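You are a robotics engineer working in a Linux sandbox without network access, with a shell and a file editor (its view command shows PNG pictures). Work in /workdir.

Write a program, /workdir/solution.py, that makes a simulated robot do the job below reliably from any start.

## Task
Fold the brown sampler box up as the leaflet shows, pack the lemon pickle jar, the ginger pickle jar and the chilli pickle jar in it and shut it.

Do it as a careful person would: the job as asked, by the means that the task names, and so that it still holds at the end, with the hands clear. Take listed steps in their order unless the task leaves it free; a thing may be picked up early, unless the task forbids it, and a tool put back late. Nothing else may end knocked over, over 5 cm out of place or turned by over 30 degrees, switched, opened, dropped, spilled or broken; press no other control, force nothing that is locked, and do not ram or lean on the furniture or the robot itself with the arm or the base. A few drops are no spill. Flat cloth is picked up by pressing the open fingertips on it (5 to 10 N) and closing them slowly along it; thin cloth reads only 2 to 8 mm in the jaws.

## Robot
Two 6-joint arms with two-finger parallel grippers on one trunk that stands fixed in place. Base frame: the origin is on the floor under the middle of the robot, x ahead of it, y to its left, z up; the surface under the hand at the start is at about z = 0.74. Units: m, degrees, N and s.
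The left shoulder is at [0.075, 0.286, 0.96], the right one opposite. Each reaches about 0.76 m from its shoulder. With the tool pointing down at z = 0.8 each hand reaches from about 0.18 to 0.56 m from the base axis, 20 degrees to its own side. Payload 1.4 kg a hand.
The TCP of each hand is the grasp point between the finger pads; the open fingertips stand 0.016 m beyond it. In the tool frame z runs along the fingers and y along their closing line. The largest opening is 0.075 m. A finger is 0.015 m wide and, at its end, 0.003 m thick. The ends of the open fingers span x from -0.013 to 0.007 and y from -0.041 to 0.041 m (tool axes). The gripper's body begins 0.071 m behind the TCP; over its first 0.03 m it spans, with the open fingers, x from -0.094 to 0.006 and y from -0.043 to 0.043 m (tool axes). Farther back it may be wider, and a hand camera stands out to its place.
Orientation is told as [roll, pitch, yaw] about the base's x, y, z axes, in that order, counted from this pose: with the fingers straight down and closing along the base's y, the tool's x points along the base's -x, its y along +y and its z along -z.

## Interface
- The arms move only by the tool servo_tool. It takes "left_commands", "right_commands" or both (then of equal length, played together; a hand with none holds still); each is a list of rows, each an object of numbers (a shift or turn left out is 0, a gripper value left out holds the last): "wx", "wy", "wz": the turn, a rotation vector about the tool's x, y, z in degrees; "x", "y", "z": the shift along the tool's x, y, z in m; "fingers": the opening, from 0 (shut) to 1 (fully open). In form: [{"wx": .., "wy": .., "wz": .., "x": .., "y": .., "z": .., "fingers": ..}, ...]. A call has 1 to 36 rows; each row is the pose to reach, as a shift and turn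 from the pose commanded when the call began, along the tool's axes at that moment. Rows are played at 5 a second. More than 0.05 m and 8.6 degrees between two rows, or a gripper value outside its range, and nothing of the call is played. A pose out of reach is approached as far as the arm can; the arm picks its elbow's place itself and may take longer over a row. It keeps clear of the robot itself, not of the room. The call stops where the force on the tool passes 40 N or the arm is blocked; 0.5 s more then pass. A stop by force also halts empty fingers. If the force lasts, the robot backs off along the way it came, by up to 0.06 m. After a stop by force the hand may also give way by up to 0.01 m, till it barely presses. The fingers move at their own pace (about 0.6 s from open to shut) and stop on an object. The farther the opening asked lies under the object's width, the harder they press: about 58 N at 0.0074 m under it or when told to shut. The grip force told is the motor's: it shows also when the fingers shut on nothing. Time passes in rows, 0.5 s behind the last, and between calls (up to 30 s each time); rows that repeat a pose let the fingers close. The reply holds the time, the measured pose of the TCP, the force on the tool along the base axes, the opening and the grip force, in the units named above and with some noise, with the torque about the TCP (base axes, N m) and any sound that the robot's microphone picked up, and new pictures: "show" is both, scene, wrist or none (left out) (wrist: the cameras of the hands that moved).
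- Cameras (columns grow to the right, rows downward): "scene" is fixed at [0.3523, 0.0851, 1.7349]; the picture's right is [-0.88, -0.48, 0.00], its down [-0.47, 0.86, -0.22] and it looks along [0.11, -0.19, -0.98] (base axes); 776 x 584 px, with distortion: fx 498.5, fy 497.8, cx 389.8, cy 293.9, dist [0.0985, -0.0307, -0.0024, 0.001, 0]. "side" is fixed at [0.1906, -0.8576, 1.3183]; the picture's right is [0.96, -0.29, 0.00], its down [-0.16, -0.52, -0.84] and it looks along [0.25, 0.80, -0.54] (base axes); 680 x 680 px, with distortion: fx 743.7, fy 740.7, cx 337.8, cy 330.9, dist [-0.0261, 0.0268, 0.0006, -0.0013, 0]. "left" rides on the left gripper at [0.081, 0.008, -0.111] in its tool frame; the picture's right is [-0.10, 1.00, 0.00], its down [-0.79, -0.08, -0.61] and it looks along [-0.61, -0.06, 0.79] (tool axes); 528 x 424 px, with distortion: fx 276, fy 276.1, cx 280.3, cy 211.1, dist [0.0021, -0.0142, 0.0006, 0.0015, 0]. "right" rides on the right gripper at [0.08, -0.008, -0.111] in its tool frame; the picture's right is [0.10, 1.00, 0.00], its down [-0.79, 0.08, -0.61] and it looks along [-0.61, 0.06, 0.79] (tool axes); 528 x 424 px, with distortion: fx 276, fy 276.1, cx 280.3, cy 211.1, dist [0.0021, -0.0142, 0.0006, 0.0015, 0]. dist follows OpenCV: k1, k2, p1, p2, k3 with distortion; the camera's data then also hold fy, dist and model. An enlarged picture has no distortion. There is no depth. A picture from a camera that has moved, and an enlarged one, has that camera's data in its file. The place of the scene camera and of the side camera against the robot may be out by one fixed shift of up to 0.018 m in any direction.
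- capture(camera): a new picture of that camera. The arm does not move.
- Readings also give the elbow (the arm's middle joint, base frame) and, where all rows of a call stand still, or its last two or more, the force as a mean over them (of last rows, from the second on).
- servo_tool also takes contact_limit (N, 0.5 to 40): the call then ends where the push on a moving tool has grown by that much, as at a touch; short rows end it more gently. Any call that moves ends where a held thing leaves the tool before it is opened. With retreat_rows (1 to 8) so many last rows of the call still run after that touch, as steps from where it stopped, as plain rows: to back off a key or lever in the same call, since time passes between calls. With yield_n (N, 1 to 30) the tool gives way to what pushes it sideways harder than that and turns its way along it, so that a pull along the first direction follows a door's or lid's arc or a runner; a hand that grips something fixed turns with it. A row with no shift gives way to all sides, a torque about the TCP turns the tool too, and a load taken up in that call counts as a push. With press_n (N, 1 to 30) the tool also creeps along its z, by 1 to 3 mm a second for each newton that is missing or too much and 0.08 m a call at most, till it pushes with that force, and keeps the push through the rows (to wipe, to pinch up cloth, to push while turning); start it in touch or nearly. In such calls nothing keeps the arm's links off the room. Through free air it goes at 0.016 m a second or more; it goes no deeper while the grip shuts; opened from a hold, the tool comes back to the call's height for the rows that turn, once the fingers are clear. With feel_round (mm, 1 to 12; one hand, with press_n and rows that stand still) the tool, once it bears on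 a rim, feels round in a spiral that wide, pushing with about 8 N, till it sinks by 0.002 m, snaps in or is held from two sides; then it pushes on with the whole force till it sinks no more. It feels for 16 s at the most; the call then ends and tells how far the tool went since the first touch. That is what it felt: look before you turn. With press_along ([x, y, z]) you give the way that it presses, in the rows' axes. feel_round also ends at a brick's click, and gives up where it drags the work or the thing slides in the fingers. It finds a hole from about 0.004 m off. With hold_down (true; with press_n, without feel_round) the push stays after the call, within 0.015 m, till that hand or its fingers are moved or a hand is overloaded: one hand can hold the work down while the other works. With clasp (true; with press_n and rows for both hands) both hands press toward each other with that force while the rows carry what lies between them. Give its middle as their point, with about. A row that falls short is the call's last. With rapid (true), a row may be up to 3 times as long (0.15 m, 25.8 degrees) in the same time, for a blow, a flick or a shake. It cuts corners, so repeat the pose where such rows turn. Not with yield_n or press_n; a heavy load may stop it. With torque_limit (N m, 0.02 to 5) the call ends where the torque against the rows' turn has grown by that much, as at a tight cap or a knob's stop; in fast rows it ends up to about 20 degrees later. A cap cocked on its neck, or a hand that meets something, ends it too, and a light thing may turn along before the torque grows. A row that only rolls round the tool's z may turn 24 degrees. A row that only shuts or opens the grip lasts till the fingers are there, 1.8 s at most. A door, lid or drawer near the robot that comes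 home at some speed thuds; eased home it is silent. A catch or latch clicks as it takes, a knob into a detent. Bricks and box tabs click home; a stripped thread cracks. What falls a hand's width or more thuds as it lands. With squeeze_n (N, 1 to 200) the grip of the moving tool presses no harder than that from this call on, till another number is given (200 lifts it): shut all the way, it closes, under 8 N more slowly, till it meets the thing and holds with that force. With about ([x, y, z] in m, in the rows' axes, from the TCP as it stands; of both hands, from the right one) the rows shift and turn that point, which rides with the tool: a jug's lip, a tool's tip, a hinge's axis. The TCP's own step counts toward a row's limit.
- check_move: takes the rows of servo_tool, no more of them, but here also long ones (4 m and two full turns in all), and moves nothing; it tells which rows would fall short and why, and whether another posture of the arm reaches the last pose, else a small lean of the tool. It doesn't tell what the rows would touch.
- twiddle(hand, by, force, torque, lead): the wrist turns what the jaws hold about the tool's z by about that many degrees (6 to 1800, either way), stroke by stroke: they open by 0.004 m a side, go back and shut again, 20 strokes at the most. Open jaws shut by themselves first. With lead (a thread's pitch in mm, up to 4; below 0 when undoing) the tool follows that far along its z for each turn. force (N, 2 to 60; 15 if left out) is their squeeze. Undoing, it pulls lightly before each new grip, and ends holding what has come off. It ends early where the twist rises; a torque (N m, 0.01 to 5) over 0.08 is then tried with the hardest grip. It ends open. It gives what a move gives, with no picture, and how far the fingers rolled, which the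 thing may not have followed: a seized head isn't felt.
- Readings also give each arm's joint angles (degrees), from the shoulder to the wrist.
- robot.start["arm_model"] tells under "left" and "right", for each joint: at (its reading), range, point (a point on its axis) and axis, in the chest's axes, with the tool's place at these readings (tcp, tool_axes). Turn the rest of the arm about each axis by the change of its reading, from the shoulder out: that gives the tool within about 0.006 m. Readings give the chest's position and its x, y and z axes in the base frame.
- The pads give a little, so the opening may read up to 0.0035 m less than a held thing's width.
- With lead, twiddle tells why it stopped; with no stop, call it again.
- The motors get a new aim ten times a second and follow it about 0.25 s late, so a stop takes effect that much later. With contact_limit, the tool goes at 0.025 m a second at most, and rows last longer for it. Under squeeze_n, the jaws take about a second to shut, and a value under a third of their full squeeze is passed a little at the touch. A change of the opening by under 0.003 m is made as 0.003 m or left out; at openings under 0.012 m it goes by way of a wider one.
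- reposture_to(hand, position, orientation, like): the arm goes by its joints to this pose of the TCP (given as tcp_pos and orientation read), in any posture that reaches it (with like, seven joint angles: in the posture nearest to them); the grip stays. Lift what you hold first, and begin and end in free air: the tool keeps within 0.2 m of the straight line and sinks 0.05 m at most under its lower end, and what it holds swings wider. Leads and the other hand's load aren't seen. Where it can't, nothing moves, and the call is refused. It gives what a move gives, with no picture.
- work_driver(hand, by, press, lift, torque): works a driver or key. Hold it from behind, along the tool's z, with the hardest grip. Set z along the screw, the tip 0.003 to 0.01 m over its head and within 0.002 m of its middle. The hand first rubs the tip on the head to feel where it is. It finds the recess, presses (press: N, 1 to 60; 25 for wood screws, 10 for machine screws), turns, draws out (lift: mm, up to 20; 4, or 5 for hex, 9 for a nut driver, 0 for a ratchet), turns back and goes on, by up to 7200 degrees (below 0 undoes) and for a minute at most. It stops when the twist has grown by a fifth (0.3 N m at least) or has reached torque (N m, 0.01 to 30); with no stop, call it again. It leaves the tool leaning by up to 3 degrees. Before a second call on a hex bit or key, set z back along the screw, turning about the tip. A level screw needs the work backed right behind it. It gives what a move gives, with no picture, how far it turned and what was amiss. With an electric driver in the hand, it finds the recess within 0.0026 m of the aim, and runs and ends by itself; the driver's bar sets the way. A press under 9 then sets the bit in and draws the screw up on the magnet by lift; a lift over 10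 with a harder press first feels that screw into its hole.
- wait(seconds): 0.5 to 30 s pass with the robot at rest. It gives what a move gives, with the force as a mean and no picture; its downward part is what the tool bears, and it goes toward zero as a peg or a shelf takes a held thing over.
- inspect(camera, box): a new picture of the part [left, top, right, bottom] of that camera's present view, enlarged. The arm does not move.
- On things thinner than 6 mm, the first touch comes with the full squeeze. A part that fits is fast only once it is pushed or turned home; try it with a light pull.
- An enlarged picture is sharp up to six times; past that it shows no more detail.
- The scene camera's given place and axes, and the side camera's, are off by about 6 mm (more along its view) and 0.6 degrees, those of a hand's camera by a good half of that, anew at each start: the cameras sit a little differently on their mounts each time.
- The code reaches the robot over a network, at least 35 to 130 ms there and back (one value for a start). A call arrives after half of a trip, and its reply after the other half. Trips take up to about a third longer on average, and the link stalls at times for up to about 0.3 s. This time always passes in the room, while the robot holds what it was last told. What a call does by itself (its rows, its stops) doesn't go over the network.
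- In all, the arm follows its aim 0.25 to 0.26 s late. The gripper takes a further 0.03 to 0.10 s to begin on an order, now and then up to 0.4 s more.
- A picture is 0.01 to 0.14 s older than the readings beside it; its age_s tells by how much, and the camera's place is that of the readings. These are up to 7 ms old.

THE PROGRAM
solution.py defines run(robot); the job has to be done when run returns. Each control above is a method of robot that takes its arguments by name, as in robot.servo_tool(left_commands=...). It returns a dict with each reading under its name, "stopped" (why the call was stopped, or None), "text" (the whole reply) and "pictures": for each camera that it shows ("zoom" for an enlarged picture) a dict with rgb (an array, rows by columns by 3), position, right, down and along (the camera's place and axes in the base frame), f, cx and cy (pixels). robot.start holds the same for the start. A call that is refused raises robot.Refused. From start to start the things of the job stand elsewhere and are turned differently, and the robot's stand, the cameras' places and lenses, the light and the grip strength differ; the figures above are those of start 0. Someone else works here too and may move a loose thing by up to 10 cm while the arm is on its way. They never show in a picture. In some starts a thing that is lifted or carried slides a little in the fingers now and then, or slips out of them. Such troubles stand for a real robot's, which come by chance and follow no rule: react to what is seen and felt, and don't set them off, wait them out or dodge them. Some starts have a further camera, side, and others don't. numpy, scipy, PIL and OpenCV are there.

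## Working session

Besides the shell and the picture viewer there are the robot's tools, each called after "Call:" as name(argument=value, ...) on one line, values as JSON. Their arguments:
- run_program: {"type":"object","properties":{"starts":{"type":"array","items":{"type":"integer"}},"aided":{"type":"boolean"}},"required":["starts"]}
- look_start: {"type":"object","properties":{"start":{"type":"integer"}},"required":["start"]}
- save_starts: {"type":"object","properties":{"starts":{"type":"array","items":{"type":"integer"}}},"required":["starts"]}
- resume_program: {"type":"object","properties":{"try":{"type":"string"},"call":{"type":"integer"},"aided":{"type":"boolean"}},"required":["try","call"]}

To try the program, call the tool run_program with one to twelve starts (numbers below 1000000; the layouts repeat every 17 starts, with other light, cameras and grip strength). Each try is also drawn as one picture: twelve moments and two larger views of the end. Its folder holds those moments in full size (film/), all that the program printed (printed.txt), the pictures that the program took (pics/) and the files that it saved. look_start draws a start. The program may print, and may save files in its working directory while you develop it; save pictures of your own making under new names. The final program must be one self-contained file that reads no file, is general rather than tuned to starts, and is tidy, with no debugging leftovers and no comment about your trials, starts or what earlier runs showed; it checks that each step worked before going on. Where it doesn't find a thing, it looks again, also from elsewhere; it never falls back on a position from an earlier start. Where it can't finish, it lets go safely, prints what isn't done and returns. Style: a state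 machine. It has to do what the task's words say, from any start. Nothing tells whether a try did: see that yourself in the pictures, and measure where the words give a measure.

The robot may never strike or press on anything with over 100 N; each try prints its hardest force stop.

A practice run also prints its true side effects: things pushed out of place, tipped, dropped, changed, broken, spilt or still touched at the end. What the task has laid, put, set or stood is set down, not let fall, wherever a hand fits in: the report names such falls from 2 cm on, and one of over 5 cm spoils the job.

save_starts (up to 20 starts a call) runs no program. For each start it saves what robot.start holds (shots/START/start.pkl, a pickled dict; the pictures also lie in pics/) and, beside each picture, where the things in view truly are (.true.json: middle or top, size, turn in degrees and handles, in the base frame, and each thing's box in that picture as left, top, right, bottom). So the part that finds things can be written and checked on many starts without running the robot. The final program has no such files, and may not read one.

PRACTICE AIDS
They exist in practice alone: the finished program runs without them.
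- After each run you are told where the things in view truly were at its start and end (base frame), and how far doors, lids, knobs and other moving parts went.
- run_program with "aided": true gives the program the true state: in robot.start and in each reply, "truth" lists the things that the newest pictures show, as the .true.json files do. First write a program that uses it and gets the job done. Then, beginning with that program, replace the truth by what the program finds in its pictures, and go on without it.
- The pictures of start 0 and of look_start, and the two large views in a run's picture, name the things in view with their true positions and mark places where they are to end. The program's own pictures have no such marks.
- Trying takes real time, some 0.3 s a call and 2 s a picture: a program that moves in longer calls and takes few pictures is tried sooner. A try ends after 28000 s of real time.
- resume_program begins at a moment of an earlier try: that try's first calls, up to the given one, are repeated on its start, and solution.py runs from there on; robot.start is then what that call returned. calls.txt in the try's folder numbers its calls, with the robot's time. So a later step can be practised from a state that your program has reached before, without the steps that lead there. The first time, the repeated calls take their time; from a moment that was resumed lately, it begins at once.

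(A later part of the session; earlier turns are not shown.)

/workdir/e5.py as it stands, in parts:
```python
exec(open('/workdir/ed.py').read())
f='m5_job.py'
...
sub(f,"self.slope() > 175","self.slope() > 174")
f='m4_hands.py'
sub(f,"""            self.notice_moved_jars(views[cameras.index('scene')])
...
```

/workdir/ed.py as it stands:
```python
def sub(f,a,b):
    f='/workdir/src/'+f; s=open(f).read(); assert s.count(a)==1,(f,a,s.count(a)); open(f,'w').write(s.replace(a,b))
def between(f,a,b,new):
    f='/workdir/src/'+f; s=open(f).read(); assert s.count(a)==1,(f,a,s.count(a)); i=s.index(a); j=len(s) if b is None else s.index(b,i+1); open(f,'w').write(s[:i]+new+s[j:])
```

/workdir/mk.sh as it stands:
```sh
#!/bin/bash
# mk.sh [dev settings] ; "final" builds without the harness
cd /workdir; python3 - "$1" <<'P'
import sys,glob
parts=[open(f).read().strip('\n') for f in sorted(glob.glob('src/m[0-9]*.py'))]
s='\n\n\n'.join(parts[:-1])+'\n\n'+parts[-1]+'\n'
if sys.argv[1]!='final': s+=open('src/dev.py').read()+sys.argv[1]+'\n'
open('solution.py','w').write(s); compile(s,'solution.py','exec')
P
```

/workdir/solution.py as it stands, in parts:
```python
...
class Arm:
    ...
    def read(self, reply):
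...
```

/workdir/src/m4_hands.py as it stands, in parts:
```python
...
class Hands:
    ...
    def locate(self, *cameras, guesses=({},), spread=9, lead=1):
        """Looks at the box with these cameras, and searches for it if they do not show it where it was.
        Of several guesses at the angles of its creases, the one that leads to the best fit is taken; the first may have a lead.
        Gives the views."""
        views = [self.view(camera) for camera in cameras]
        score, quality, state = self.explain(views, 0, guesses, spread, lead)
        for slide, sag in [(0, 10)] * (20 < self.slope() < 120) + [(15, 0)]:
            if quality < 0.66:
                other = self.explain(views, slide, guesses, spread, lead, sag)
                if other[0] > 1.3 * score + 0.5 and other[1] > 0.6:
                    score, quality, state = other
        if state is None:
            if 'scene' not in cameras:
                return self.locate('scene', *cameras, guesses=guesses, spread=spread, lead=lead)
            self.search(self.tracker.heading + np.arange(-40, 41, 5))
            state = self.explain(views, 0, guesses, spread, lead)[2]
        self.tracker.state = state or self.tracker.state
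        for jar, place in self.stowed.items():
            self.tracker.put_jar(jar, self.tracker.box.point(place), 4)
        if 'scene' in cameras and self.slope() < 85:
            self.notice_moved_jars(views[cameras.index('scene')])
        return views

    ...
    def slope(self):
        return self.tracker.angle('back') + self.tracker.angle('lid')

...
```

```bash
cd /workdir && sed -n 360,700p src/m5_job.py; cat src/m6_run.py
```

```text
            self.go('left', [self.on_roll(42, 20, 13, 35)] * 2, squeeze_n=200)
            for squeeze in (200, newtons):
                self.go('left', [self.on_roll(42, 20, 0, 35)] * 5, squeeze_n=squeeze)
            if self.arms['left'].width < 9.6 and self.arms['left'].grip < newtons + 6:
                break
        self.press_far_wall(88, 0)
        self.let_go('right')
        return self.lock_front

    def on_top(self, u, v, z, newtons=0, lean=(0, 0.1)):
        return self.tracker.box.aim((u, v, z), (*lean, -1), (-1, 0, 0), 0, -UP * newtons)

    def lock_front(self):
        """The left hand keeps the roll together while the right fingertips press its tabs into the slots."""
        def on_top(z, newtons=0):
            return self.on_top(81.5, -48, z, newtons)

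        self.approach('right', lambda: on_top(85))
        self.rig.heard = ''
        self.go('right', [on_top(z) for z in (66, 60, 56)] + [on_top(53, n) for n in (4, 8, 12)])
        for newtons in (18, 23, 27, 29, 31, 31, 33, 33):
            if 'click' not in self.rig.heard:
                self.go('right', [on_top(52, newtons - 2), on_top(52, newtons)])
                self.rig.wait(2)
        self.go('right', [on_top(55), on_top(100)])
        require('click' in self.rig.heard, 'the tabs did not click into their slots')
        self.done.add('front wall')
        for name, angle in (('front', 89.5), ('top', 77), ('inner', 102), *HELD_BY_FRONT):
            self.tracker.lock(name, angle)
        self.rest('right')
        self.let_go('left')
        return self.back_wall

    # ---- back wall, wings and flap

    def prepare_tipping(self):
        """Sets up the function that tips the tray, which the left hand holds, about a line across it: it gives the
        tray's frame and the hand's aim. The tray slides on the table meanwhile, so that the hand stays within reach."""
        box, aim_for = self.tracker.box, self.grip_on_box('left')

        def tipped(angle, hinge):
            c, s = cs(angle)
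            axes, edge = box.axes @ rot(ALONG, -angle), box.point((hinge + (83 - hinge) * (1 - c) + 30 * s, 0, 0))
            tray = Frame(edge - axes[:, 0] * hinge / 1000, axes)
            return tray, aim_for(tray)._replace(at=edge - box.axes[:, 0] * 0.049)
        self.tipped = tipped

    def level_tray(self):
        """Lays the tray flat again, if the left hand holds it tipped."""
        if self.tipped:
            tipped, self.tipped = self.tipped, None
            tray, flat = tipped(0, 0)
            angle = -rotvec(self.arms['left'].pose.R @ flat.R.T) @ tray.axes[:, 1] / RAD
            if abs(angle) > 4:
                self.go('left', [tipped(a, 88 if angle < 0 else -86.5)[1] for a in steps(angle, 0, 5)])

    def back_wall(self):
        """Tips the tray up onto its back wall, which lies on the table."""
        self.take_front_wall()
        self.carry('left', TIP_PLACE)
        self.prepare_tipping()
        course = [(a, 6 * ramp(a, 0, 25)) for a in steps(0, 89, 5) + [89] * 6] + [(a, 2 * ramp(a, 40, 89)) for a in steps(89, 0, 6)]
        self.go('left', [self.tipped(angle, -86.5)[1]._replace(force=-UP * newtons) for angle, newtons in course])
        self.level_tray()
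        require(self.arms['left'].width > 7, 'the box slipped out of the jaws')
        self.tracker.loosen(4)
        require(self.measure('back', (35, 18, 0), 'scene', 'left') > 6, 'the back wall does not stay bent')
        self.done.add('back wall')
        return self.crease_lid

    def on_flap(self, lid, v, lean, opening, out=0):
        """The jaws astride the flap of a lid in this frame, leaning at an angle to the table."""
        slope = math.degrees(math.atan2(-lid.axes[2, 0], lid.axes[2, 2]))
        return withdrawn(lid.crease((-298.4, v, 0), (-1, 0, 0), ALONG).astride(lean - slope, opening, 18, 25), out)

    def crease_lid(self):
        """The left hand offers the flap to the right one, which bends the lid over while it keeps the back wall down."""
        def offered(opening, out=0):
            return self.on_flap(self.tracker.panel('lid'), -20, self.slope() + self.tracker.angle('flap') + 25 + out / 4, opening, out)

        self.take_front_wall()
        self.carry('left', LID_PLACE)
        self.prepare_tipping()
        tipped, flat = self.tipped, self.tracker.box
        self.go('left', [tipped(angle, 88)[1] for angle in steps(0, -25, 5)])
        try:
            self.tracker.box = tipped(-25, 88)[0]
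            self.tracker.loosen(3, back=8, lid=4)
            self.approach('right', lambda: offered(70, 45), 'scene')
            self.go('right', [offered(70), offered(40), offered(12)])
            self.pinch('right', offered(0), 1, 4.5, 'the flap')
        finally:
            self.tracker.box = flat
        start = -25, self.tracker.angle('back'), self.tracker.angle('lid')
        course = [*np.linspace(start, (0, 15, 70), 7), *np.linspace((0, 15, 70), (15, 0, 114), 7), *[(15, 0, 114)] * 6,
                  *np.linspace((15, 0, 114), (0, 32, 56), 7)]
        ways = {'left': [], 'right': []}
        for angle, back, lid in course:
            tray, aim = tipped(angle, 88 if angle < 0 else -135.4)
            ways['left'].append(aim)
            ways['right'].append(self.on_flap(self.tracker.panel('lid', tray, back=back, lid=lid), -20, back + lid - angle, 0))
        self.rig.move(ways)
        last = ways['right'][-1]._replace(opening=30)
        self.go('right', [last] * 2 + [withdrawn(last, 45)])
        self.level_tray()
        self.tracker.expect('back', 28, 12)
        self.tracker.loosen(3, flap=4)
        require(self.measure('lid', (58, 35, 5), 'scene', 'right', 'left') > 30, 'the lid does not stay bent')
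        self.done.add('lid crease')
        return self.wings

    def lid(self, slope=None):
        """The frame of the lid as it stands, or as it would stand if it were pushed to this slope."""
        back, lid = self.tracker.angle('back'), self.tracker.angle('lid')
        change = 0 if slope is None else slope - back - lid
        return self.tracker.panel('lid', back=back + 0.25 * change, lid=lid + 0.75 * change)

    def wings(self):
        self.take_front_wall()
        self.carry('left', WING_PLACE)
        for s in SIDES:
            wing = SIDES[s] + ' wing'
            if self.tracker.angle(wing) < 50:
                self.bend_wing(s)
            for _ in range(3):
                if wing not in self.done:
                    self.squeeze_wing(s)
            require(wing in self.done, f'the {wing} does not stay in')
        return self.flap

    def bend_wing(self, s):
        wing = SIDES[s] + ' wing'

        def on_wing(angle, opening, slope=70, out=0):
            tip = self.lid(slope).crease((-257, s * 77, 0), (0, s, 0), (-1, 0, 0)).point(way(angle) * 20)
            crease = self.lid(70).crease((-257, s * 77, 0), (0, s, 0), (-1, 0, 0))
            return withdrawn(crease.aim(np.zeros(3), -ALONG, -way(angle), opening)._replace(tip=tip), out)

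        self.tracker.loosen(1, back=2, lid=4)
        self.approach('right', lambda: on_wing(self.tracker.angle(wing), 60, self.slope(), 70), 'scene')
        angle, slope = self.tracker.angle(wing), self.slope()
        self.go('right', [on_wing(angle, 60, slope)] + [on_wing(angle, 60 - 45 * k, slope + (70 - slope) * k) for k in (0.3, 0.6, 1)])
        self.pinch('right', on_wing(angle, 0), 1, 4.5, f'the {wing}')
        self.go('right', [on_wing(a, 0) for a in steps(angle, 138) + [138] * 2 + steps(138, 75)] + [on_wing(75, 16)] * 2 + [on_wing(75, 25, out=70)])
        self.tracker.expect(wing, 72, 8)
        self.tracker.loosen(2, back=5, lid=7)
        self.locate('scene', 'right')
        require(self.tracker.angle(wing) > 50, f'the {wing} does not stay bent')

    def squeeze_wing(self, s):
        """One finger stays behind the lid while the other sweeps the wing over and squeezes it flat against the lid."""
        wing = SIDES[s] + ' wing'

        def astride(v, inner, outer, newtons=0, out=0):
            aim = self.lid(min(self.slope(), 78)).aim((0, 0, 0), (1, 0, 0), (0, -s, 0), inner - outer, (0, -s * newtons, 0))
            return aim._replace(tip=self.lid().point((-253 - out, s * v, (inner + outer) / 2)))

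        self.approach('right', lambda: astride(112, 33, -20, out=80))
        self.go('right', [astride(112, 33, -20)])
        self.go('right', [astride(*step) for step in ((90, 33, -20, 1), (78, 33, -16, 3), (66, 30, -12, 3.5), (56, 26, -8, 3.5),
                                                     (50, 19, -5, 3), (45, 13, -3, 2), (40, 11, -3, 2))], pace=0.25)
        self.go('right', [astride(40, 4.5, -1.5)._replace(opening=0)] * 8)
        flat = 2 < self.arms['right'].width < 9
        self.go('right', [astride(56, 15, -10), astride(80, 30, -15), astride(104, 30, -15), astride(104, 30, -15, out=90)])
        self.tracker.expect(wing, 91 if flat else 80, 4)
        self.tracker.loosen(2, back=3, lid=5)
        self.locate('scene', 'right')
        if flat and self.tracker.angle(wing) > LEAST[wing]:
            self.done.add(wing)

    def flap(self):
        def on_flap(slope, lean, opening, out=0):
            return self.on_flap(self.lid(slope), 25, lean, opening, out)

        def standing(opening, out=0):
            return on_flap(self.slope(), self.slope() + self.tracker.angle('flap') - 8, opening, out)

        self.take_front_wall()
        self.rest('right')
        self.choose_places()
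        if 'flap' not in self.done:
            self.carry('left', self.flap_place)
            self.approach('right', lambda: standing(70, 55))
            self.go('right', [standing(70), standing(40), standing(12)])
            lean = 68 + self.tracker.angle('flap')
            self.pinch('right', on_flap(68, lean, 0), 1, 4.5, 'the flap')
            self.go('right', [on_flap(*at, 0) for at in np.linspace((68, lean), (22, 160), 12)])
            require(self.arms['right'].width > 1, 'the flap slipped out of the jaws')
            self.go('right', [on_flap(*at, 0) for at in np.linspace((22, 160), (54, 123), 6)]
                    + [on_flap(54, 123, 20)] * 2 + [on_flap(54, 123, 30, 60)])
            self.tracker.expect('flap', 66, 2)
            self.tracker.loosen(2, back=5, lid=9)
            self.locate('scene', 'right', guesses=[{}, OPEN_LID], spread=4)
            self.rest('right')
            self.done.add('flap')
        self.carry('left', self.shut_place)
        self.let_go('left')
        return self.pack

    # ---- jars and lid

    def place_box(self):
        """Brings the box back to where it is packed and shut, should it have been moved."""
        self.rest_both()
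        self.locate('scene', guesses=[{}, OPEN_LID], spread=4, lead=1.15)
        cramped = self.room_at(self.box_place(), self.shutting_poses) < 2
        if self.misplaced(self.shut_place, 6 if cramped else 18):
            self.take_front_wall()
            self.carry('left', self.shut_place)
            self.let_go('left')
            self.rest('left')

    def pack(self):
        """Packs the jar that is easiest to reach, or brings one closer. One that has dropped into the box is set anew."""
        self.place_box()
        self.find_jars([jar for jar in LIDS if jar not in self.done])
        if self.fallen:
            return self.clear_table
        outside = [jar for jar in LIDS if not self.packed(jar) or jar in self.upset and self.grasps(jar)]
        self.stowed = {jar: self.tracker.box.local(self.tracker.jar(jar)) for jar in LIDS if jar not in outside}
        self.done = self.done - set(LIDS) | set(self.stowed)
        if not outside:
            return self.lower_lid
        pocket = max(POCKETS, key=lambda pocket: min([50] + [np.linalg.norm(other - pocket) for other in self.stowed.values()]))
        targets = [(self.tracker.box.point(pocket), self.tracker.heading - 90 + yaw) for yaw in (10, 0)]
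        moves = [(least < 0, move.grip, jar, move) for jar in outside for least in (2, -5) if (move := self.plan_move(jar, targets, least))]
        if not moves:
            self.shift_jar(max(outside, key=lambda jar: self.grasps(jar)[:1]), self.swept(self.shut_place))
        elif self.pick(*(chosen := min(moves, key=lambda move: move[:2])[2:])):
            self.set_down(*chosen, pocket)
        return self.pack

    def at_back(self, u, z, lean=16, newtons=0, gap=75):
        """The right hand behind the box, told by its lower fingertip."""
        crease = self.tracker.box.crease((-86.5, 0, HALF), (-1, 0, 0), ALONG)
        return crease.finger(np.array([-86.5 - u, 0, z - HALF]), lean, -gap, pitch=8, force=unit([-1, 0, -0.3]) * newtons)

    def at_front(self, u, z, lean=50, gap=0, force=None):
        """The left hand before the box, told by its upper fingertip."""
        return self.front().finger(np.array([u - 86.5, 0, z - HALF]), lean, gap, pitch=22, force=force)

    def lower_lid(self):
        """One right finger raises the back wall and the other brings the lid down, until the wings are in the tray.
        The left fingers keep the box from sliding away."""
        self.approach('left', lambda: self.at_front(125, 80, 58))
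        self.go('left', [self.at_front(115, 44, 54), self.at_front(87, 44)], pace=0.5)
        self.tracker.loosen(1)
        self.approach('right', lambda: self.at_back(-200, 25, 33, gap=20))
        self.go('right', [self.at_back(u, z, lean, gap=gap) for u, z, lean, gap in np.linspace((-200, 25, 33, 20), (-180, 13, 19, 75), 5)]
                + [self.at_back(u, z) for u, z in ((-160, 11), (-140, 11), (-122, 11), (-119, 19), (-116, 27))])
        push = ((-112, 31, 2), (-108, 33, 3), (-104, 34, 4), (-100, 34, 5), (-96, 34, 6), (-92, 34, 7), (-88, 34, 7), (-88, 34, 7))
        self.rig.move({'left': [self.at_front(87, 44, force=np.array([-n, 0, 0])) for _, _, n in push],
                       'right': [self.at_back(u, z, 16, n) for u, z, n in push]})
        self.go('right', [self.at_back(-88, 34, lean, 6) for lean in steps(16, 56, 5)])
        self.go('left', [self.at_front(*at) for at in ((92, 44), (100, 44), (125, 44, 55), (135, 60, 60))])
        self.tracker.loosen(6, flap=4)
        self.locate('left', 'scene', spread=2, lead=1.5, guesses=[dict(back=back, lid=lid) for back, lid in ((HELD_BACK, 69), (72, 65), (58, 58))])
        require(self.slope() > 148 and min(self.tracker.angle(SIDES[s] + ' wing') for s in SIDES) > 75, 'the wings did not go in')
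        return self.tuck_flap

    def tuck_flap(self):
        """The left hand straddles the lid's front edge: one finger folds the flap in, and then the other presses the lid down.
        The first reaches past the flap's free edge, since a push on the flap's face would drive the lid down too early."""
        def edge(gape):
            return (-86.5, 0, HALF) + way(180 - HELD_BACK) * 48.9 + way(gape) * 163

        def astride(gape, lower, behind=22, newtons=0):
            upper = edge(gape) - way(gape) * behind + way(gape + 90) * HALF
            u, _, z = upper - lower
            return self.at_front(upper[0], upper[2], math.degrees(math.atan2(-u, z)), math.hypot(u, z), np.array([-newtons, 0, 0]))

        def folding(gape, angle, reach, behind):
            lower = edge(gape) + way(gape - angle) * reach + way(gape - angle + 90) * HALF
            return astride(gape, lower, behind, 2 * ramp(angle, 80, 115))

        course = [*np.linspace((23, 72, 50, 40), (23, 112, 46, 43), 7), *np.linspace((23, 112, 46, 43), (20, 118, 27, 28), 6),
                  (20, 118, 27, 28), (18, 118, 23, 24), *[(gape, 118, 21, 22) for gape in (16, 14, 12, 12)]]
        wide = folding(*course[0])
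        wide = wide._replace(tip=wide.tip + self.tracker.box.axes[:, 0] * 0.005)
        self.go('left', [self.at_front(135, 90, 62), withdrawn(wide, 50), withdrawn(wide, 15), wide] + [folding(*step) for step in course])
        way_out = ((11.5, 76, 67), (11, 86, 70), (10, 100, 69), (8, 110, 62), (5, 112, 54), (2, 112, 46), (0, 112, 41))
        self.go('left', [astride(gape, (u, 0, z)) for gape, u, z in way_out])
        self.rig.move({'left': [astride(10, (112, 0, 68)), self.before_lid()],
                       'right': [withdrawn(self.arms['right'].pose, millimetres) for millimetres in (20, 80)]})
        self.tracker.loosen(6)
        self.look_at_lid()
        require(self.slope() > 168, 'the flap did not go in')
        self.done.add('flap in the tray')
        return self.press_lid

    def before_lid(self):
        return self.at_front(112, 120, 63, 60)

    def jars_show(self, camera):
        """Tells whether a camera sees jars in the box. It takes two, since the print on the box's lid may pass for one."""
        view = self.view(camera)
        lids = [spot_lid(view.picture, self.tracker.eye(view), jar) for jar in LIDS]
        return sum(np.abs(self.tracker.box.local(seen[0])[:2]).max() < 85 for seen in lids if seen) > 1

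    def look_at_lid(self):
        """Sees how far the lid is open. The rim of an open tray looks much like a shut lid, but for the jars in it."""
        shapes = [(86, 74, 72), (86, 74, 50), (65, 62, 62), (45, 55, 62), (14, 45, 62)]
        if not (self.jars_show('scene') or self.jars_show('left')):
            shapes = [(87, 93, 88), (87, 85, 90)] + shapes[:-1]
        self.locate('left', 'scene', spread=3, guesses=[dict(back=back, lid=lid, flap=flap) for back, lid, flap in shapes])

    def press_lid(self):
        """Presses the lid home, feels for the front wall's top, which then stands proud of the lid, and presses that home too."""
        def on_top(u, z, newtons=0):
            return self.on_top(u, 0, z, newtons, (0.3, -0.15))

        def press(u, newtons):
            """The fingertips touch before they push, or the wrist would swing them off. Gives the height of the touch."""
            self.go('right', [on_top(u, z) for z in (75, 65, 58, 53, 49, 46, 43, 43, 43)])
            level = self.tracker.box.local(self.arms['right'].pose.tip)[2]
            shares = (0.3, 0.5, 0.7, 0.85) + (1,) * 10 + (0.6, 0.3, 0) if newtons else ()
            self.go('right', [on_top(u, level - 1, newtons * share) for share in shares] + [on_top(u, 75)])
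            return level

        self.rest('left')
        self.approach('right', lambda: on_top(62, 110))
        press(60, 8)
        lid = press(62, 0)
        top = next((u for u in (77, 83, 89) if press(u, 0) > lid + 2), 80)
        press(top + 1, 24)
        press(top + 3, 28)
        self.tracker.expect('top', 88, 5)
        self.tracker.expect('inner', 91, 5)
        self.rest('right')
        return self.inspect

    def inspect(self):
        self.travel('left', self.before_lid())
        self.tracker.loosen(3)
        self.look_at_lid()
        require(self.slope() > 174, 'the lid does not stay shut')
        self.done.add('shut lid')
        self.rest('left')
        return None
    # ---- the machine

    def free_hand(self, hand):
        """Lets go of whatever the hand holds, without dropping it, and draws the hand back."""
        arm = self.arms[hand]
        if self.picked and arm.grip > 30 and 38 < arm.width < 47 and np.linalg.norm(arm.pose.tip - self.picked[0]) > 0.01:
            home = Aim(*self.picked)
            with contextlib.suppress(Trouble):
                self.go(hand, [raised(arm.pose, 68 + (home.tip - arm.pose.tip)[2] * 1000)] + [raised(home, z) for z in (68, 12, 5, 1, -1)], pace=0.5)
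        pose = arm.pose._replace(opening=min(arm.width + 14, 75) if arm.width > 1 else 0)
        if not self.resting(hand):
            for aims in ([pose] * 3, [withdrawn(pose, 30)], [raised(withdrawn(pose, 30), 50)]):
                with contextlib.suppress(Trouble):
                    self.go(hand, aims, squeeze_n=200)
        self.pinching.discard(hand)

    def free_hands(self):
        self.free_hand('right')
        with contextlib.suppress(Trouble):
            self.level_tray()
        self.free_hand('left')
        for hand in ('right', 'left', 'right'):
            with contextlib.suppress(Trouble):
                self.rest(hand)

    def recover(self):
        """With the hands clear, looks at how things stand, and strikes off what has come undone."""
        self.free_hands()
        if not self.found:
            return self.survey
        tracker = self.tracker
        settled = self.done & {'flap', 'near wing', 'far wing'}
        tracker.loosen(10, **{name: 4 if name in settled else 10 for name in NAMES[1:] if tracker.angle(name) > 10})
        if self.done.issuperset(LIDS):
            self.travel('left', self.before_lid())
            self.look_at_lid()
            self.done.discard('flap in the tray')
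            if self.slope() > 168:
                self.done.add('flap in the tray')
                return self.press_lid
            if self.slope() < 135:
                self.place_box()
        else:
            self.look_round()
        self.done -= {name for name, least in LEAST.items() if tracker.angle(name) < least - 8 and ('ear' not in name or tracker.angle('front') < 20)}
        return self.clear_table

    def look_round(self):
        """Finds the box again, with the fixed camera and with each hand above it, and sees whether a fold has come undone."""
        guesses = [{}]
        if 'front wall' not in self.done:
            guesses += [{name: angle} for name in self.done if 'ear' in name.split() for angle in (90, 55, 10)]
        if 'front wall' not in self.done and 'far front ear' in self.done:
            guesses += [dict(front=a, top=b / 2, inner=b / 2) for a, b in ((2, 2), (25, 15), (48, 50), (50, 95), (88, 95), (88, 170))]
        self.locate('scene', guesses=guesses)
        for hand in HANDS:
            tip = self.tracker.box.point((40, 0, 160))
            tip[:2] = np.clip(tip[:2], (0.34, -0.07), (0.42, 0.05))
            with contextlib.suppress(Trouble):
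                self.travel(hand, Aim(tip, facing(self.arms[hand].radial(tip), 15), 75))
            self.locate(hand, 'scene', guesses=guesses)
            self.rest(hand)

    def work(self, state):
        """Runs the states. After a step that went wrong it recovers and goes on with the first step that is not done."""
        visits = collections.Counter()
        while state and max(self.failures.values(), default=0) < 5:
            visits[state.__name__] += 1
            try:
                require(visits[state.__name__] < 25, 'no headway')
                state = state()
            except Trouble as trouble:
                print(f'{state.__name__}: {trouble}')
                self.failures[state.__name__] += 1
                state = self.recover
        if state:
            self.free_hands()
            print('Not done:', ', '.join(part + ' jar' * (part in LIDS) for _, parts in STEPS for part in parts if part not in self.done))
        else:
            print('The box is folded, packed and shut.')


def run(robot):
    job = Job(robot)
    job.work(job.survey)
```

```bash
cd /workdir && python3 - <<'P'
exec(open('/workdir/ed.py').read())
sub('m4_hands.py',"        for slide, sag in [(0, 10)] * (20 < self.slope() < 120) + [(15, 0)]:","        for slide, sag in ((0, 10), (15, 0)) if 20 < self.slope() < 120 else ((15, 0),):")
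P
tail -3 solution.py; ./mk.sh "WATCH={};RECOVER=True;FROM='tuck_flap'"
```

```text
    for a, b in zip([0] + cuts, cuts + [None]): _go(job, hand, aims[a:b], **k)
Hands.go = go
WATCH={'press_lid':''};FROM='tuck_flap'
```

Call:
resume_program(try="125_start226", call=361, aided=true)

```text
start 226: the program ran to its end; ended at 873 s after 28 calls; force stops 0; side effects: none; picture: runs/134_start226/film.png
truly, at the start (base frame, m): brown sampler box middle [0.308, -0.092, 0.741], turned 136.0 degrees; lemon pickle jar middle [0.474, 0.193, 0.76], turned 18.0 degrees; brown sampler box inside top [0.307, -0.093, 0.743], turned 136.0 degrees; ginger pickle jar middle [0.609, 0.067, 0.76], turned -161.0 degrees; chilli pickle jar middle [0.706, 0.008, 0.76], turned -179.0 degrees; brown sampler box left side middle [0.385, -0.165, 0.741], turned to 0.0 degrees (shut 90.0, open 0.0); brown sampler box left back ear middle [0.308, -0.245, 0.741], turned to 0.0 degrees (shut 90.0, open 0.0); brown sampler box right front ear middle [0.309, 0.063, 0.741], turned to -0.0 degrees (shut 90.0, open 0.0); brown sampler box back wall middle [0.231, -0.172, 0.741], turned to -0.0 degrees (shut 90.0, open 0.0); brown sampler box inner wall middle [0.423, 0.029, 0.741], turned to 0.0 degrees (shut 90.0, open 0.0); brown sampler box left front ear middle [0.462, -0.083, 0.741], turned to -0.0 degrees (shut 90.0, open 0.0); brown sampler box wall top middle [0.404, 0.009, 0.741], turned to -0.0 degrees (shut 90.0, open 0.0); brown sampler box front wall middle [0.385, -0.011, 0.741], turned to -0.0 degrees (shut 90.0, open 0.0); brown sampler box left lid wing middle [0.226, -0.317, 0.741], turned to 0.0 degrees (shut 90.0, open 0.0); brown sampler box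 right side middle [0.231, -0.018, 0.741], turned to 0.0 degrees (shut 90.0, open 0.0); brown sampler box lid middle [0.158, -0.249, 0.741], turned to 0.0 degrees (shut 90.0, open 0.0)
truly, at the end (base frame, m): brown sampler box middle [0.396, -0.014, 0.741], turned 167.0 degrees; brown sampler box inside top [0.396, -0.016, 0.743], turned 167.0 degrees; brown sampler box wall top middle [0.415, 0.067, 0.79], turned to 92.3 degrees (shut 90.0, open 0.0); brown sampler box front wall middle [0.416, 0.071, 0.766], turned to 89.4 degrees (shut 90.0, open 0.0); brown sampler box inner wall middle [0.414, 0.064, 0.766], turned to 86.9 degrees (shut 90.0, open 0.0); brown sampler box lid flap middle [0.413, 0.059, 0.768], turned to 86.4 degrees (shut 90.0, open 0.0); leaflet middle [0.57, -0.363, 0.873], turned -116.0 degrees; brown sampler box right side middle [0.317, 0.004, 0.766], turned to 89.7 degrees (shut 90.0, open 0.0); brown sampler box right lid wing middle [0.322, -0.001, 0.77], turned to 94.6 degrees (shut 90.0, open 0.0); brown sampler box lid middle [0.395, -0.021, 0.789], turned to 93.3 degrees (shut 90.0, open 0.0); brown sampler box back wall middle [0.377, -0.099, 0.766], turned to 87.5 degrees (shut 90.0, open 0.0); brown sampler box left back ear middle [0.431, -0.107, 0.766], turned to 89.4 degrees (shut 90.0, open 0.0); brown sampler box left lid wing middle [0.469, -0.035, 0.77], turned to 95.9 degrees (shut 90.0, open 0.0); brown sampler box left side middle [0.476, -0.032, 0.766], turned to 89.7 degrees (shut 90.0, open 0.0)
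truly, parts that move: brown sampler box left side turns from 90 (shut) to 0 (open) degrees: 0 at the start, 0 to 89.7 on the way, 89.7 at the end; brown sampler box left back ear turns from 90 (shut) to 0 (open) degrees: 0 at the start, 0 to 93 on the way, 89.4 at the end; brown sampler box right front ear turns from 90 (shut) to 0 (open) degrees: -0 at the start, -0 to 89.6 on the way, 89.6 at the end; brown sampler box back wall turns from 90 (shut) to 0 (open) degrees: -0 at the start, -0 to 90.1 on the way, 87.5 at the end; brown sampler box inner wall turns from 90 (shut) to 0 (open) degrees: 0 at the start, 0 to 102.3 on the way, 86.9 at the end; brown sampler box left front ear turns from 90 (shut) to 0 (open) degrees: -0 at the start, -0 to -0 on the way, -0 at the end; brown sampler box wall top turns from 90 (shut) to 0 (open) degrees: -0 at the start, -0 to 92.3 on the way, 92.3 at the end; brown sampler box front wall turns from 90 (shut) to 0 (open) degrees: -0 at the start, -0 to 89.6 on the way, 89.4 at the end
```

```bash
cd /workdir && cat runs/134_start226/printed.txt | cut -c1-220 | tail -40; ./mk.sh final; wc solution.py; awk 'length>150' solution.py | wc -l; python3 -m pyflakes solution.py 2>&1 | head
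```

```text
  2424  15853 129018 solution.py
0
python3.13: No module named pyflakes
```

```bash
cd /workdir && ls -la runs/134_start226/ runs/134_start226/* | head -40; cat runs/134_start226/calls.txt | tail -32 | cut -c1-200
```

```text
-rw-r--r-- 1 agent agent 315813 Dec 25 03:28 runs/134_start226/a000.png
-rw-r--r-- 1 agent agent 301051 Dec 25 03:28 runs/134_start226/a001.png
-rw-r--r-- 1 agent agent 274206 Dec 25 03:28 runs/134_start226/a002.png
-rw-r--r-- 1 agent agent 319660 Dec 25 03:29 runs/134_start226/a003.png
-rw-r--r-- 1 agent agent 293941 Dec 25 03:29 runs/134_start226/a004.png
-rw-r--r-- 1 agent agent   8322 Jan  1  1970 runs/134_start226/calls.txt
-rw-r--r-- 1 agent agent 841811 Jan  1  1970 runs/134_start226/film.png
-rw-r--r-- 1 agent agent    547 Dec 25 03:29 runs/134_start226/log.txt
-rw-r--r-- 1 agent agent      0 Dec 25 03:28 runs/134_start226/printed.txt
-rw-r--r-- 1 agent agent 149244 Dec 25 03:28 runs/134_start226/snap363.pkl
-rw-r--r-- 1 agent agent 150090 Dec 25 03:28 runs/134_start226/snap370.pkl
-rw-r--r-- 1 agent agent 159802 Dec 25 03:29 runs/134_start226/snap384.pkl
-rw-r--r-- 1 agent agent 140178 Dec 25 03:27 runs/134_start226/solution.py
-rw-r--r-- 1 agent agent   1297 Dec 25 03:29 runs/134_start226/trace.txt

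runs/134_start226/:
total 2944
drwxr-xr-x   4 agent agent   4096 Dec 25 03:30 .
drwxr-xr-x 231 agent agent  12288 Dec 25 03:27 ..
-rw-r--r--   1 agent agent 315813 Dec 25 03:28 a000.png
-rw-r--r--   1 agent agent 301051 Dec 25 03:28 a001.png
-rw-r--r--   1 agent agent 274206 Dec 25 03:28 a002.png
-rw-r--r--   1 agent agent 319660 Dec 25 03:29 a003.png
-rw-r--r--   1 agent agent 293941 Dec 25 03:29 a004.png
-rw-r--r--   1 agent agent   8322 Jan  1  1970 calls.txt
drwxr-xr-x   2 agent agent   4096 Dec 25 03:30 film
-rw-r--r--   1 agent agent 841811 Jan  1  1970 film.png
-rw-r--r--   1 agent agent    547 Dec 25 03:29 log.txt
drwxr-xr-x   2 agent agent   4096 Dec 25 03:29 pics
-rw-r--r--   1 agent agent      0 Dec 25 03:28 printed.txt
-rw-r--r--   1 agent agent 149244 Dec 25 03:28 snap363.pkl
-rw-r--r--   1 agent agent 150090 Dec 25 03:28 snap370.pkl
-rw-r--r--   1 agent agent 159802 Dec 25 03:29 snap384.pkl
-rw-r--r--   1 agent agent 140178 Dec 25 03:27 solution.py
-rw-r--r--   1 agent agent   1297 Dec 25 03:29 trace.txt

runs/134_start226/film:
total 2672
drwxr-xr-x 2 agent agent   4096 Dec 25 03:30 .
drwxr-xr-x 4 agent agent   4096 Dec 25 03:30 ..
358 808.8 s servo_tool
359 811.1 s servo_tool
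360 813.5 s servo_tool
361 815.1 s servo_tool
362 820.6 s servo_tool
363 823.2 s servo_tool
364 824.7 s servo_tool
365 824.8 s inspect
366 825.0 s capture
367 825.2 s capture
368 825.4 s inspect
369 829.5 s servo_tool
370 832.5 s servo_tool
371 832.7 s capture
372 835.2 s servo_tool
373 839.5 s servo_tool
374 842.0 s servo_tool
375 842.8 s servo_tool
376 845.3 s servo_tool
377 846.1 s servo_tool
378 848.6 s servo_tool
379 852.9 s servo_tool
380 855.4 s servo_tool
381 859.6 s servo_tool
382 865.1 s servo_tool
383 867.6 s servo_tool
384 868.4 s reposture_to
385 868.6 s inspect
386 868.8 s capture
387 869.0 s capture
388 869.2 s inspect
389 873.4 s servo_tool
```

```bash
cd /workdir && cat runs/134_start226/log.txt runs/134_start226/trace.txt | cut -c1-260; cp solution.py final135.py; cp -r src src_bak135
```

```text
resumed 0.0 /workdir/runs/133_start226/snap363.pkl
== tuck_flap call 363 t815 cpu0
  a0 LS tuck_flap:2285 0:37.1/0.83 [bac 89] [lid 89] [fla 88] fro=90+0 top=77+0 inn=102-0 bac=88+2 lid=93-3 fla=87+1 Fwa=89-2 FBea=90+3 Fwi=96-4 Nwa=89-1 NFea=90+1 NBea=90-0 Nwi=95+10 box(396 -14 77 t0)
== press_lid call 370 t825 cpu2
  a2 R approach<press_lid:2320 0:15.7/0.91 lid=93-6
== inspect call 384 t865 cpu3
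  a3 LS inspect:2334 0:43.0/0.86 [bac 89] [lid 89] [fla 90] top=92-14 inn=87+5 fla=86+4
The box is folded, packed and shut.
END call 391 t873 cpu5
364 tuck_flap:2279 l tip[52.  0. 77.] F[-1.  0.  1.] |2| w25.2 g2
365 tuck_flap:2281 l tip[81. -1. 48.] F[0. 2. 3.] |3| w61.1 g0
366 tuck_flap:2282 l tip[140.  -1. 106.] F[-1. -3. -1.] |3| w60.3 g0
366 tuck_flap:2282 r tip[-102.   10.  125.] F[ 2. -1. -3.] |4| w75.0 g0
371 travel<rest:1199 l tip[246. 188. 214.] F[-1.  3. -1.] |4| w60.3 g0
372 travel<approach:1279 r tip[ 62.   1. 111.] F[ 2. -1.  0.] |3| w0.0 g42
374 press_lid:2321 r tip[60.  1. 48.] F[ 0.  1. 10.] |10| w0.0 g43
375 press_lid:2321 r tip[59. -0. 73.] F[ 0.  0. -1.] |1| w0.0 g43
376 press_lid:2322 r tip[62. -1. 48.] F[ 2. -2. 11.] |11| w0.0 g43
377 press_lid:2322 r tip[60.  1. 74.] F[ 1. -1. -2.] |3| w0.0 g43
378 press_lid:2323 r tip[76. -0. 51.] F[ 0.  0. 14.] |14| w0.0 g43
379 press_lid:2323 r tip[77.  0. 73.] F[ 0. -0. -2.] |2| w0.0 g43
380 press_lid:2324 r tip[78. -1. 52.] F[ 0.  1. 15.] |15| w0.0 g43
381 press_lid:2324 r tip[77. -0. 72.] F[-0.  0. -2.] |2| w0.0 g43
382 press_lid:2325 r tip[79. -1. 51.] F[-4.  2. 13.] |14| w0.0 g42
383 press_lid:2325 r tip[79. -2. 73.] F[ 4. -2. -1.] |5| w0.0 g43
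384 travel<rest:1199 r tip[-425.   31.  211.] F[-0. -3.  1.] |4| w0.0 g43
385 travel<inspect:2332 l tip[143.  -0. 108.] F[1. 1. 2.] |3| w60.3 g0
391 travel<rest:1199 l tip[247. 187. 212.] F[-1. -3.  0.] |3| w60.3 g0
```

View /workdir/runs/134_start226/film.png

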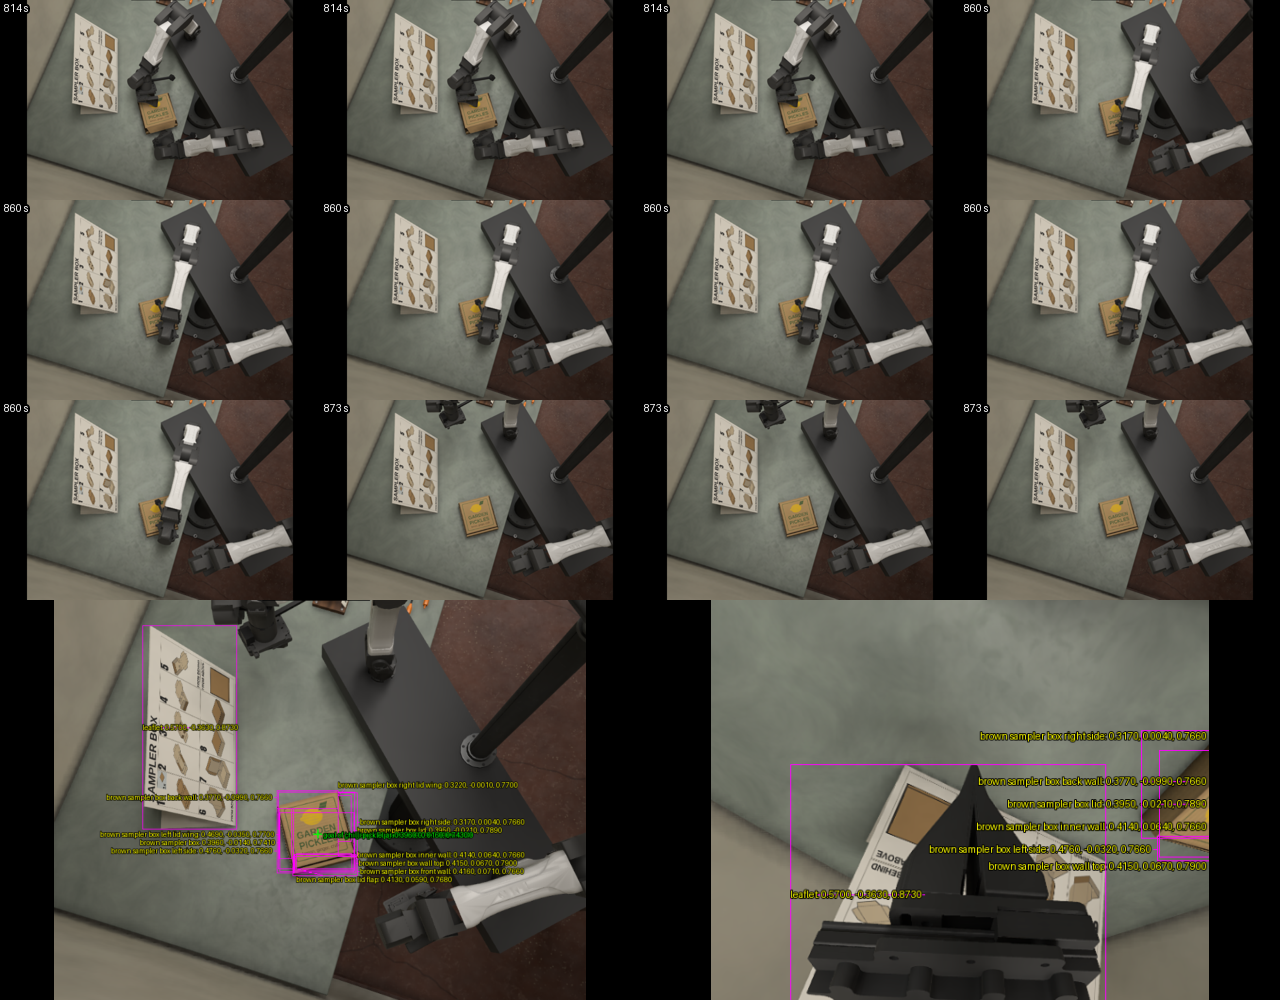

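Call:
run_program(starts=[279,287,288,282,283,278,274,275,272,280,284,285])

```text
start 279: the program ran to its end; ended at 931 s after 377 calls; force stops 0; side effects: none; picture: runs/135_start279/film.png
truly, at the start (base frame, m): brown sampler box middle [0.395, -0.064, 0.741], turned 106.0 degrees; lemon pickle jar middle [0.618, -0.006, 0.76], turned 83.0 degrees; brown sampler box inside top [0.394, -0.065, 0.743], turned 106.0 degrees; ginger pickle jar middle [0.465, 0.159, 0.76], turned -145.0 degrees; chilli pickle jar middle [0.559, 0.112, 0.76], turned 107.0 degrees; brown sampler box back wall middle [0.288, -0.095, 0.741], turned to -0.0 degrees (shut 90.0, open 0.0); brown sampler box right back ear middle [0.26, 0.007, 0.741], turned to 0.0 degrees (shut 90.0, open 0.0); brown sampler box lid middle [0.186, -0.124, 0.741], turned to 0.0 degrees (shut 90.0, open 0.0); brown sampler box right lid wing middle [0.157, -0.032, 0.741], turned to 0.0 degrees (shut 90.0, open 0.0); brown sampler box left back ear middle [0.318, -0.197, 0.741], turned to 0.0 degrees (shut 90.0, open 0.0); brown sampler box right side middle [0.366, 0.038, 0.741], turned to 0.0 degrees (shut 90.0, open 0.0); brown sampler box left lid wing middle [0.21, -0.217, 0.741], turned to 0.0 degrees (shut 90.0, open 0.0); brown sampler box left side middle [0.424, -0.166, 0.741], turned to -0.0 degrees (shut 90.0, open 0.0); brown sampler box front wall middle [0.502, -0.034, 0.741], turned to -0.0 degrees (shut 90.0, open 0.0); brown sampler box right front ear middle [0.474, 0.069, 0.741], turned to -0.0 degrees (shut 90.0, open 0.0); brown sampler box wall top middle [0.529, -0.026, 0.741], turned to -0.0 degrees (shut 90.0, open 0.0)
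truly, at the end (base frame, m): brown sampler box middle [0.4, -0.008, 0.741], turned 166.0 degrees; lemon pickle jar middle [0.397, -0.046, 0.763], turned 109.0 degrees; brown sampler box inside top [0.399, -0.01, 0.743], turned 166.0 degrees; ginger pickle jar middle [0.446, 0.004, 0.763], turned -131.0 degrees; brown sampler box wall top middle [0.42, 0.073, 0.79], turned to 91.7 degrees (shut 90.0, open 0.0); brown sampler box front wall middle [0.42, 0.076, 0.766], turned to 89.4 degrees (shut 90.0, open 0.0); brown sampler box inner wall middle [0.419, 0.069, 0.766], turned to 87.5 degrees (shut 90.0, open 0.0); brown sampler box lid flap middle [0.418, 0.065, 0.768], turned to 86.4 degrees (shut 90.0, open 0.0); brown sampler box right side middle [0.32, 0.011, 0.766], turned to 89.6 degrees (shut 90.0, open 0.0); brown sampler box right lid wing middle [0.323, 0.007, 0.77], turned to 87.9 degrees (shut 90.0, open 0.0); brown sampler box left front ear middle [0.47, 0.061, 0.766], turned to 89.6 degrees (shut 90.0, open 0.0); brown sampler box lid middle [0.398, -0.015, 0.789], turned to 93.3 degrees (shut 90.0, open 0.0); leaflet middle [0.609, -0.354, 0.873], turned -140.0 degrees; brown sampler box back wall middle [0.379, -0.093, 0.766], turned to 87.5 degrees (shut 90.0, open 0.0); brown sampler box left lid wing middle [0.474, -0.03, 0.77], turned to 89.9 degrees (shut 90.0, open 0.0); brown sampler box left back ear middle [0.432, -0.102, 0.766], turned to 89.4 degrees (shut 90.0, open 0.0)
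truly, parts that move: brown sampler box back wall turns from 90 (shut) to 0 (open) degrees: -0 at the start, -1.6 to 90.5 on the way, 87.5 at the end; brown sampler box right back ear turns from 90 (shut) to 0 (open) degrees: 0 at the start, -16.4 to 113 on the way, 89.4 at the end; brown sampler box lid turns from 90 (shut) to 0 (open) degrees: 0 at the start, -2.9 to 94.7 on the way, 93.3 at the end; brown sampler box right lid wing turns from 90 (shut) to 0 (open) degrees: 0 at the start, 0 to 161.4 on the way, 87.9 at the end; brown sampler box left back ear turns from 90 (shut) to 0 (open) degrees: 0 at the start, -18.5 to 91 on the way, 89.4 at the end; brown sampler box right side turns from 90 (shut) to 0 (open) degrees: 0 at the start, 0 to 143.4 on the way, 89.6 at the end; brown sampler box left lid wing turns from 90 (shut) to 0 (open) degrees: 0 at the start, 0 to 164.8 on the way, 89.9 at the end; brown sampler box left side turns from 90 (shut) to 0 (open) degrees: -0 at the start, -0 to 144.2 on the way, 89.6 at the end
The box is folded, packed and shut.

start 287: the program ran to its end; ended at 918 s after 376 calls; force stops 0; side effects: none; picture: runs/135_start287/film.png
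truly, at the start (base frame, m): brown sampler box middle [0.335, -0.186, 0.741], turned 141.0 degrees; lemon pickle jar middle [0.423, 0.05, 0.76], turned 86.0 degrees; brown sampler box inside top [0.334, -0.188, 0.743], turned 141.0 degrees; ginger pickle jar middle [0.6, -0.047, 0.76], turned -135.0 degrees; chilli pickle jar middle [0.476, 0.117, 0.76], turned -77.0 degrees; brown sampler box back wall middle [0.265, -0.273, 0.741], turned to -0.0 degrees (shut 90.0, open 0.0); brown sampler box left side middle [0.418, -0.252, 0.741], turned to 0.0 degrees (shut 90.0, open 0.0); brown sampler box left back ear middle [0.349, -0.339, 0.741], turned to 0.0 degrees (shut 90.0, open 0.0); brown sampler box right side middle [0.252, -0.12, 0.741], turned to 0.0 degrees (shut 90.0, open 0.0); brown sampler box right back ear middle [0.183, -0.207, 0.741], turned to 0.0 degrees (shut 90.0, open 0.0); brown sampler box right front ear middle [0.322, -0.032, 0.741], turned to -0.0 degrees (shut 90.0, open 0.0); brown sampler box front wall middle [0.404, -0.099, 0.741], turned to -0.0 degrees (shut 90.0, open 0.0); brown sampler box lid middle [0.199, -0.356, 0.741], turned to 0.0 degrees (shut 90.0, open 0.0); brown sampler box left front ear middle [0.488, -0.164, 0.741], turned to -0.0 degrees (shut 90.0, open 0.0); brown sampler box left lid wing middle [0.272, -0.419, 0.741], turned to 0.0 degrees (shut 90.0, open 0.0); brown sampler box wall top middle [0.421, -0.077, 0.741], turned to -0.0 degrees (shut 90.0, open 0.0)
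truly, at the end (base frame, m): brown sampler box middle [0.402, -0.014, 0.741], turned 167.0 degrees; ginger pickle jar middle [0.399, -0.053, 0.763], turned 171.0 degrees; leaflet middle [0.487, -0.485, 0.873], turned -126.0 degrees; brown sampler box wall top middle [0.421, 0.067, 0.79], turned to 93.0 degrees (shut 90.0, open 0.0); brown sampler box front wall middle [0.422, 0.071, 0.766], turned to 89.4 degrees (shut 90.0, open 0.0); brown sampler box inner wall middle [0.42, 0.064, 0.766], turned to 86.1 degrees (shut 90.0, open 0.0); brown sampler box lid flap middle [0.419, 0.059, 0.769], turned to 86.5 degrees (shut 90.0, open 0.0); brown sampler box right side middle [0.322, 0.005, 0.766], turned to 89.8 degrees (shut 90.0, open 0.0); brown sampler box right lid wing middle [0.327, 0.0, 0.771], turned to 94.4 degrees (shut 90.0, open 0.0); brown sampler box left front ear middle [0.472, 0.055, 0.766], turned to 89.6 degrees (shut 90.0, open 0.0); brown sampler box lid middle [0.4, -0.021, 0.79], turned to 93.2 degrees (shut 90.0, open 0.0); brown sampler box back wall middle [0.381, -0.099, 0.766], turned to 87.5 degrees (shut 90.0, open 0.0); brown sampler box left back ear middle [0.435, -0.108, 0.766], turned to 89.6 degrees (shut 90.0, open 0.0); brown sampler box left lid wing middle [0.476, -0.036, 0.77], turned to 87.9 degrees (shut 90.0, open 0.0); brown sampler box left side middle [0.481, -0.033, 0.766], turned to 89.8 degrees (shut 90.0, open 0.0)
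truly, parts that move: brown sampler box back wall turns from 90 (shut) to 0 (open) degrees: -0 at the start, -1.1 to 90.6 on the way, 87.5 at the end; brown sampler box left side turns from 90 (shut) to 0 (open) degrees: 0 at the start, 0 to 144.2 on the way, 89.8 at the end; brown sampler box left back ear turns from 90 (shut) to 0 (open) degrees: 0 at the start, -18.3 to 92.3 on the way, 89.6 at the end; brown sampler box right side turns from 90 (shut) to 0 (open) degrees: 0 at the start, 0 to 143.1 on the way, 89.8 at the end; brown sampler box right back ear turns from 90 (shut) to 0 (open) degrees: 0 at the start, -14.8 to 113.2 on the way, 89.4 at the end; brown sampler box right front ear turns from 90 (shut) to 0 (open) degrees: -0 at the start, -14.5 to 89.9 on the way, 89.6 at the end; brown sampler box front wall turns from 90 (shut) to 0 (open) degrees: -0 at the start, -0 to 90.5 on the way, 89.4 at the end; brown sampler box lid turns from 90 (shut) to 0 (open) degrees: 0 at the start, -2.8 to 94.6 on the way, 93.2 at the end
The box is folded, packed and shut.

start 288: the program ran to its end; ended at 969 s after 409 calls; force stops 1, the hardest at 40 N; side effects: none; picture: runs/135_start288/film.png
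truly, at the start (base frame, m): brown sampler box middle [0.338, -0.038, 0.741], turned 142.0 degrees; lemon pickle jar middle [0.453, 0.157, 0.76], turned 134.0 degrees; brown sampler box inside top [0.337, -0.039, 0.743], turned 142.0 degrees; ginger pickle jar middle [0.55, 0.144, 0.76], turned -141.0 degrees; chilli pickle jar middle [0.661, 0.144, 0.76], turned -177.0 degrees; brown sampler box back wall middle [0.269, -0.125, 0.741], turned to -0.0 degrees (shut 90.0, open 0.0); brown sampler box right back ear middle [0.186, -0.059, 0.741], turned to 0.0 degrees (shut 90.0, open 0.0); brown sampler box right side middle [0.255, 0.028, 0.741], turned to 0.0 degrees (shut 90.0, open 0.0); brown sampler box left back ear middle [0.353, -0.19, 0.741], turned to 0.0 degrees (shut 90.0, open 0.0); brown sampler box left side middle [0.421, -0.103, 0.741], turned to 0.0 degrees (shut 90.0, open 0.0); brown sampler box lid middle [0.203, -0.208, 0.741], turned to 0.0 degrees (shut 90.0, open 0.0); brown sampler box right lid wing middle [0.126, -0.151, 0.741], turned to 0.0 degrees (shut 90.0, open 0.0); brown sampler box front wall middle [0.407, 0.05, 0.741], turned to -0.0 degrees (shut 90.0, open 0.0); brown sampler box left lid wing middle [0.277, -0.27, 0.741], turned to 0.0 degrees (shut 90.0, open 0.0); brown sampler box right front ear middle [0.325, 0.116, 0.741], turned to -0.0 degrees (shut 90.0, open 0.0); brown sampler box wall top middle [0.424, 0.072, 0.741], turned to -0.0 degrees (shut 90.0, open 0.0)
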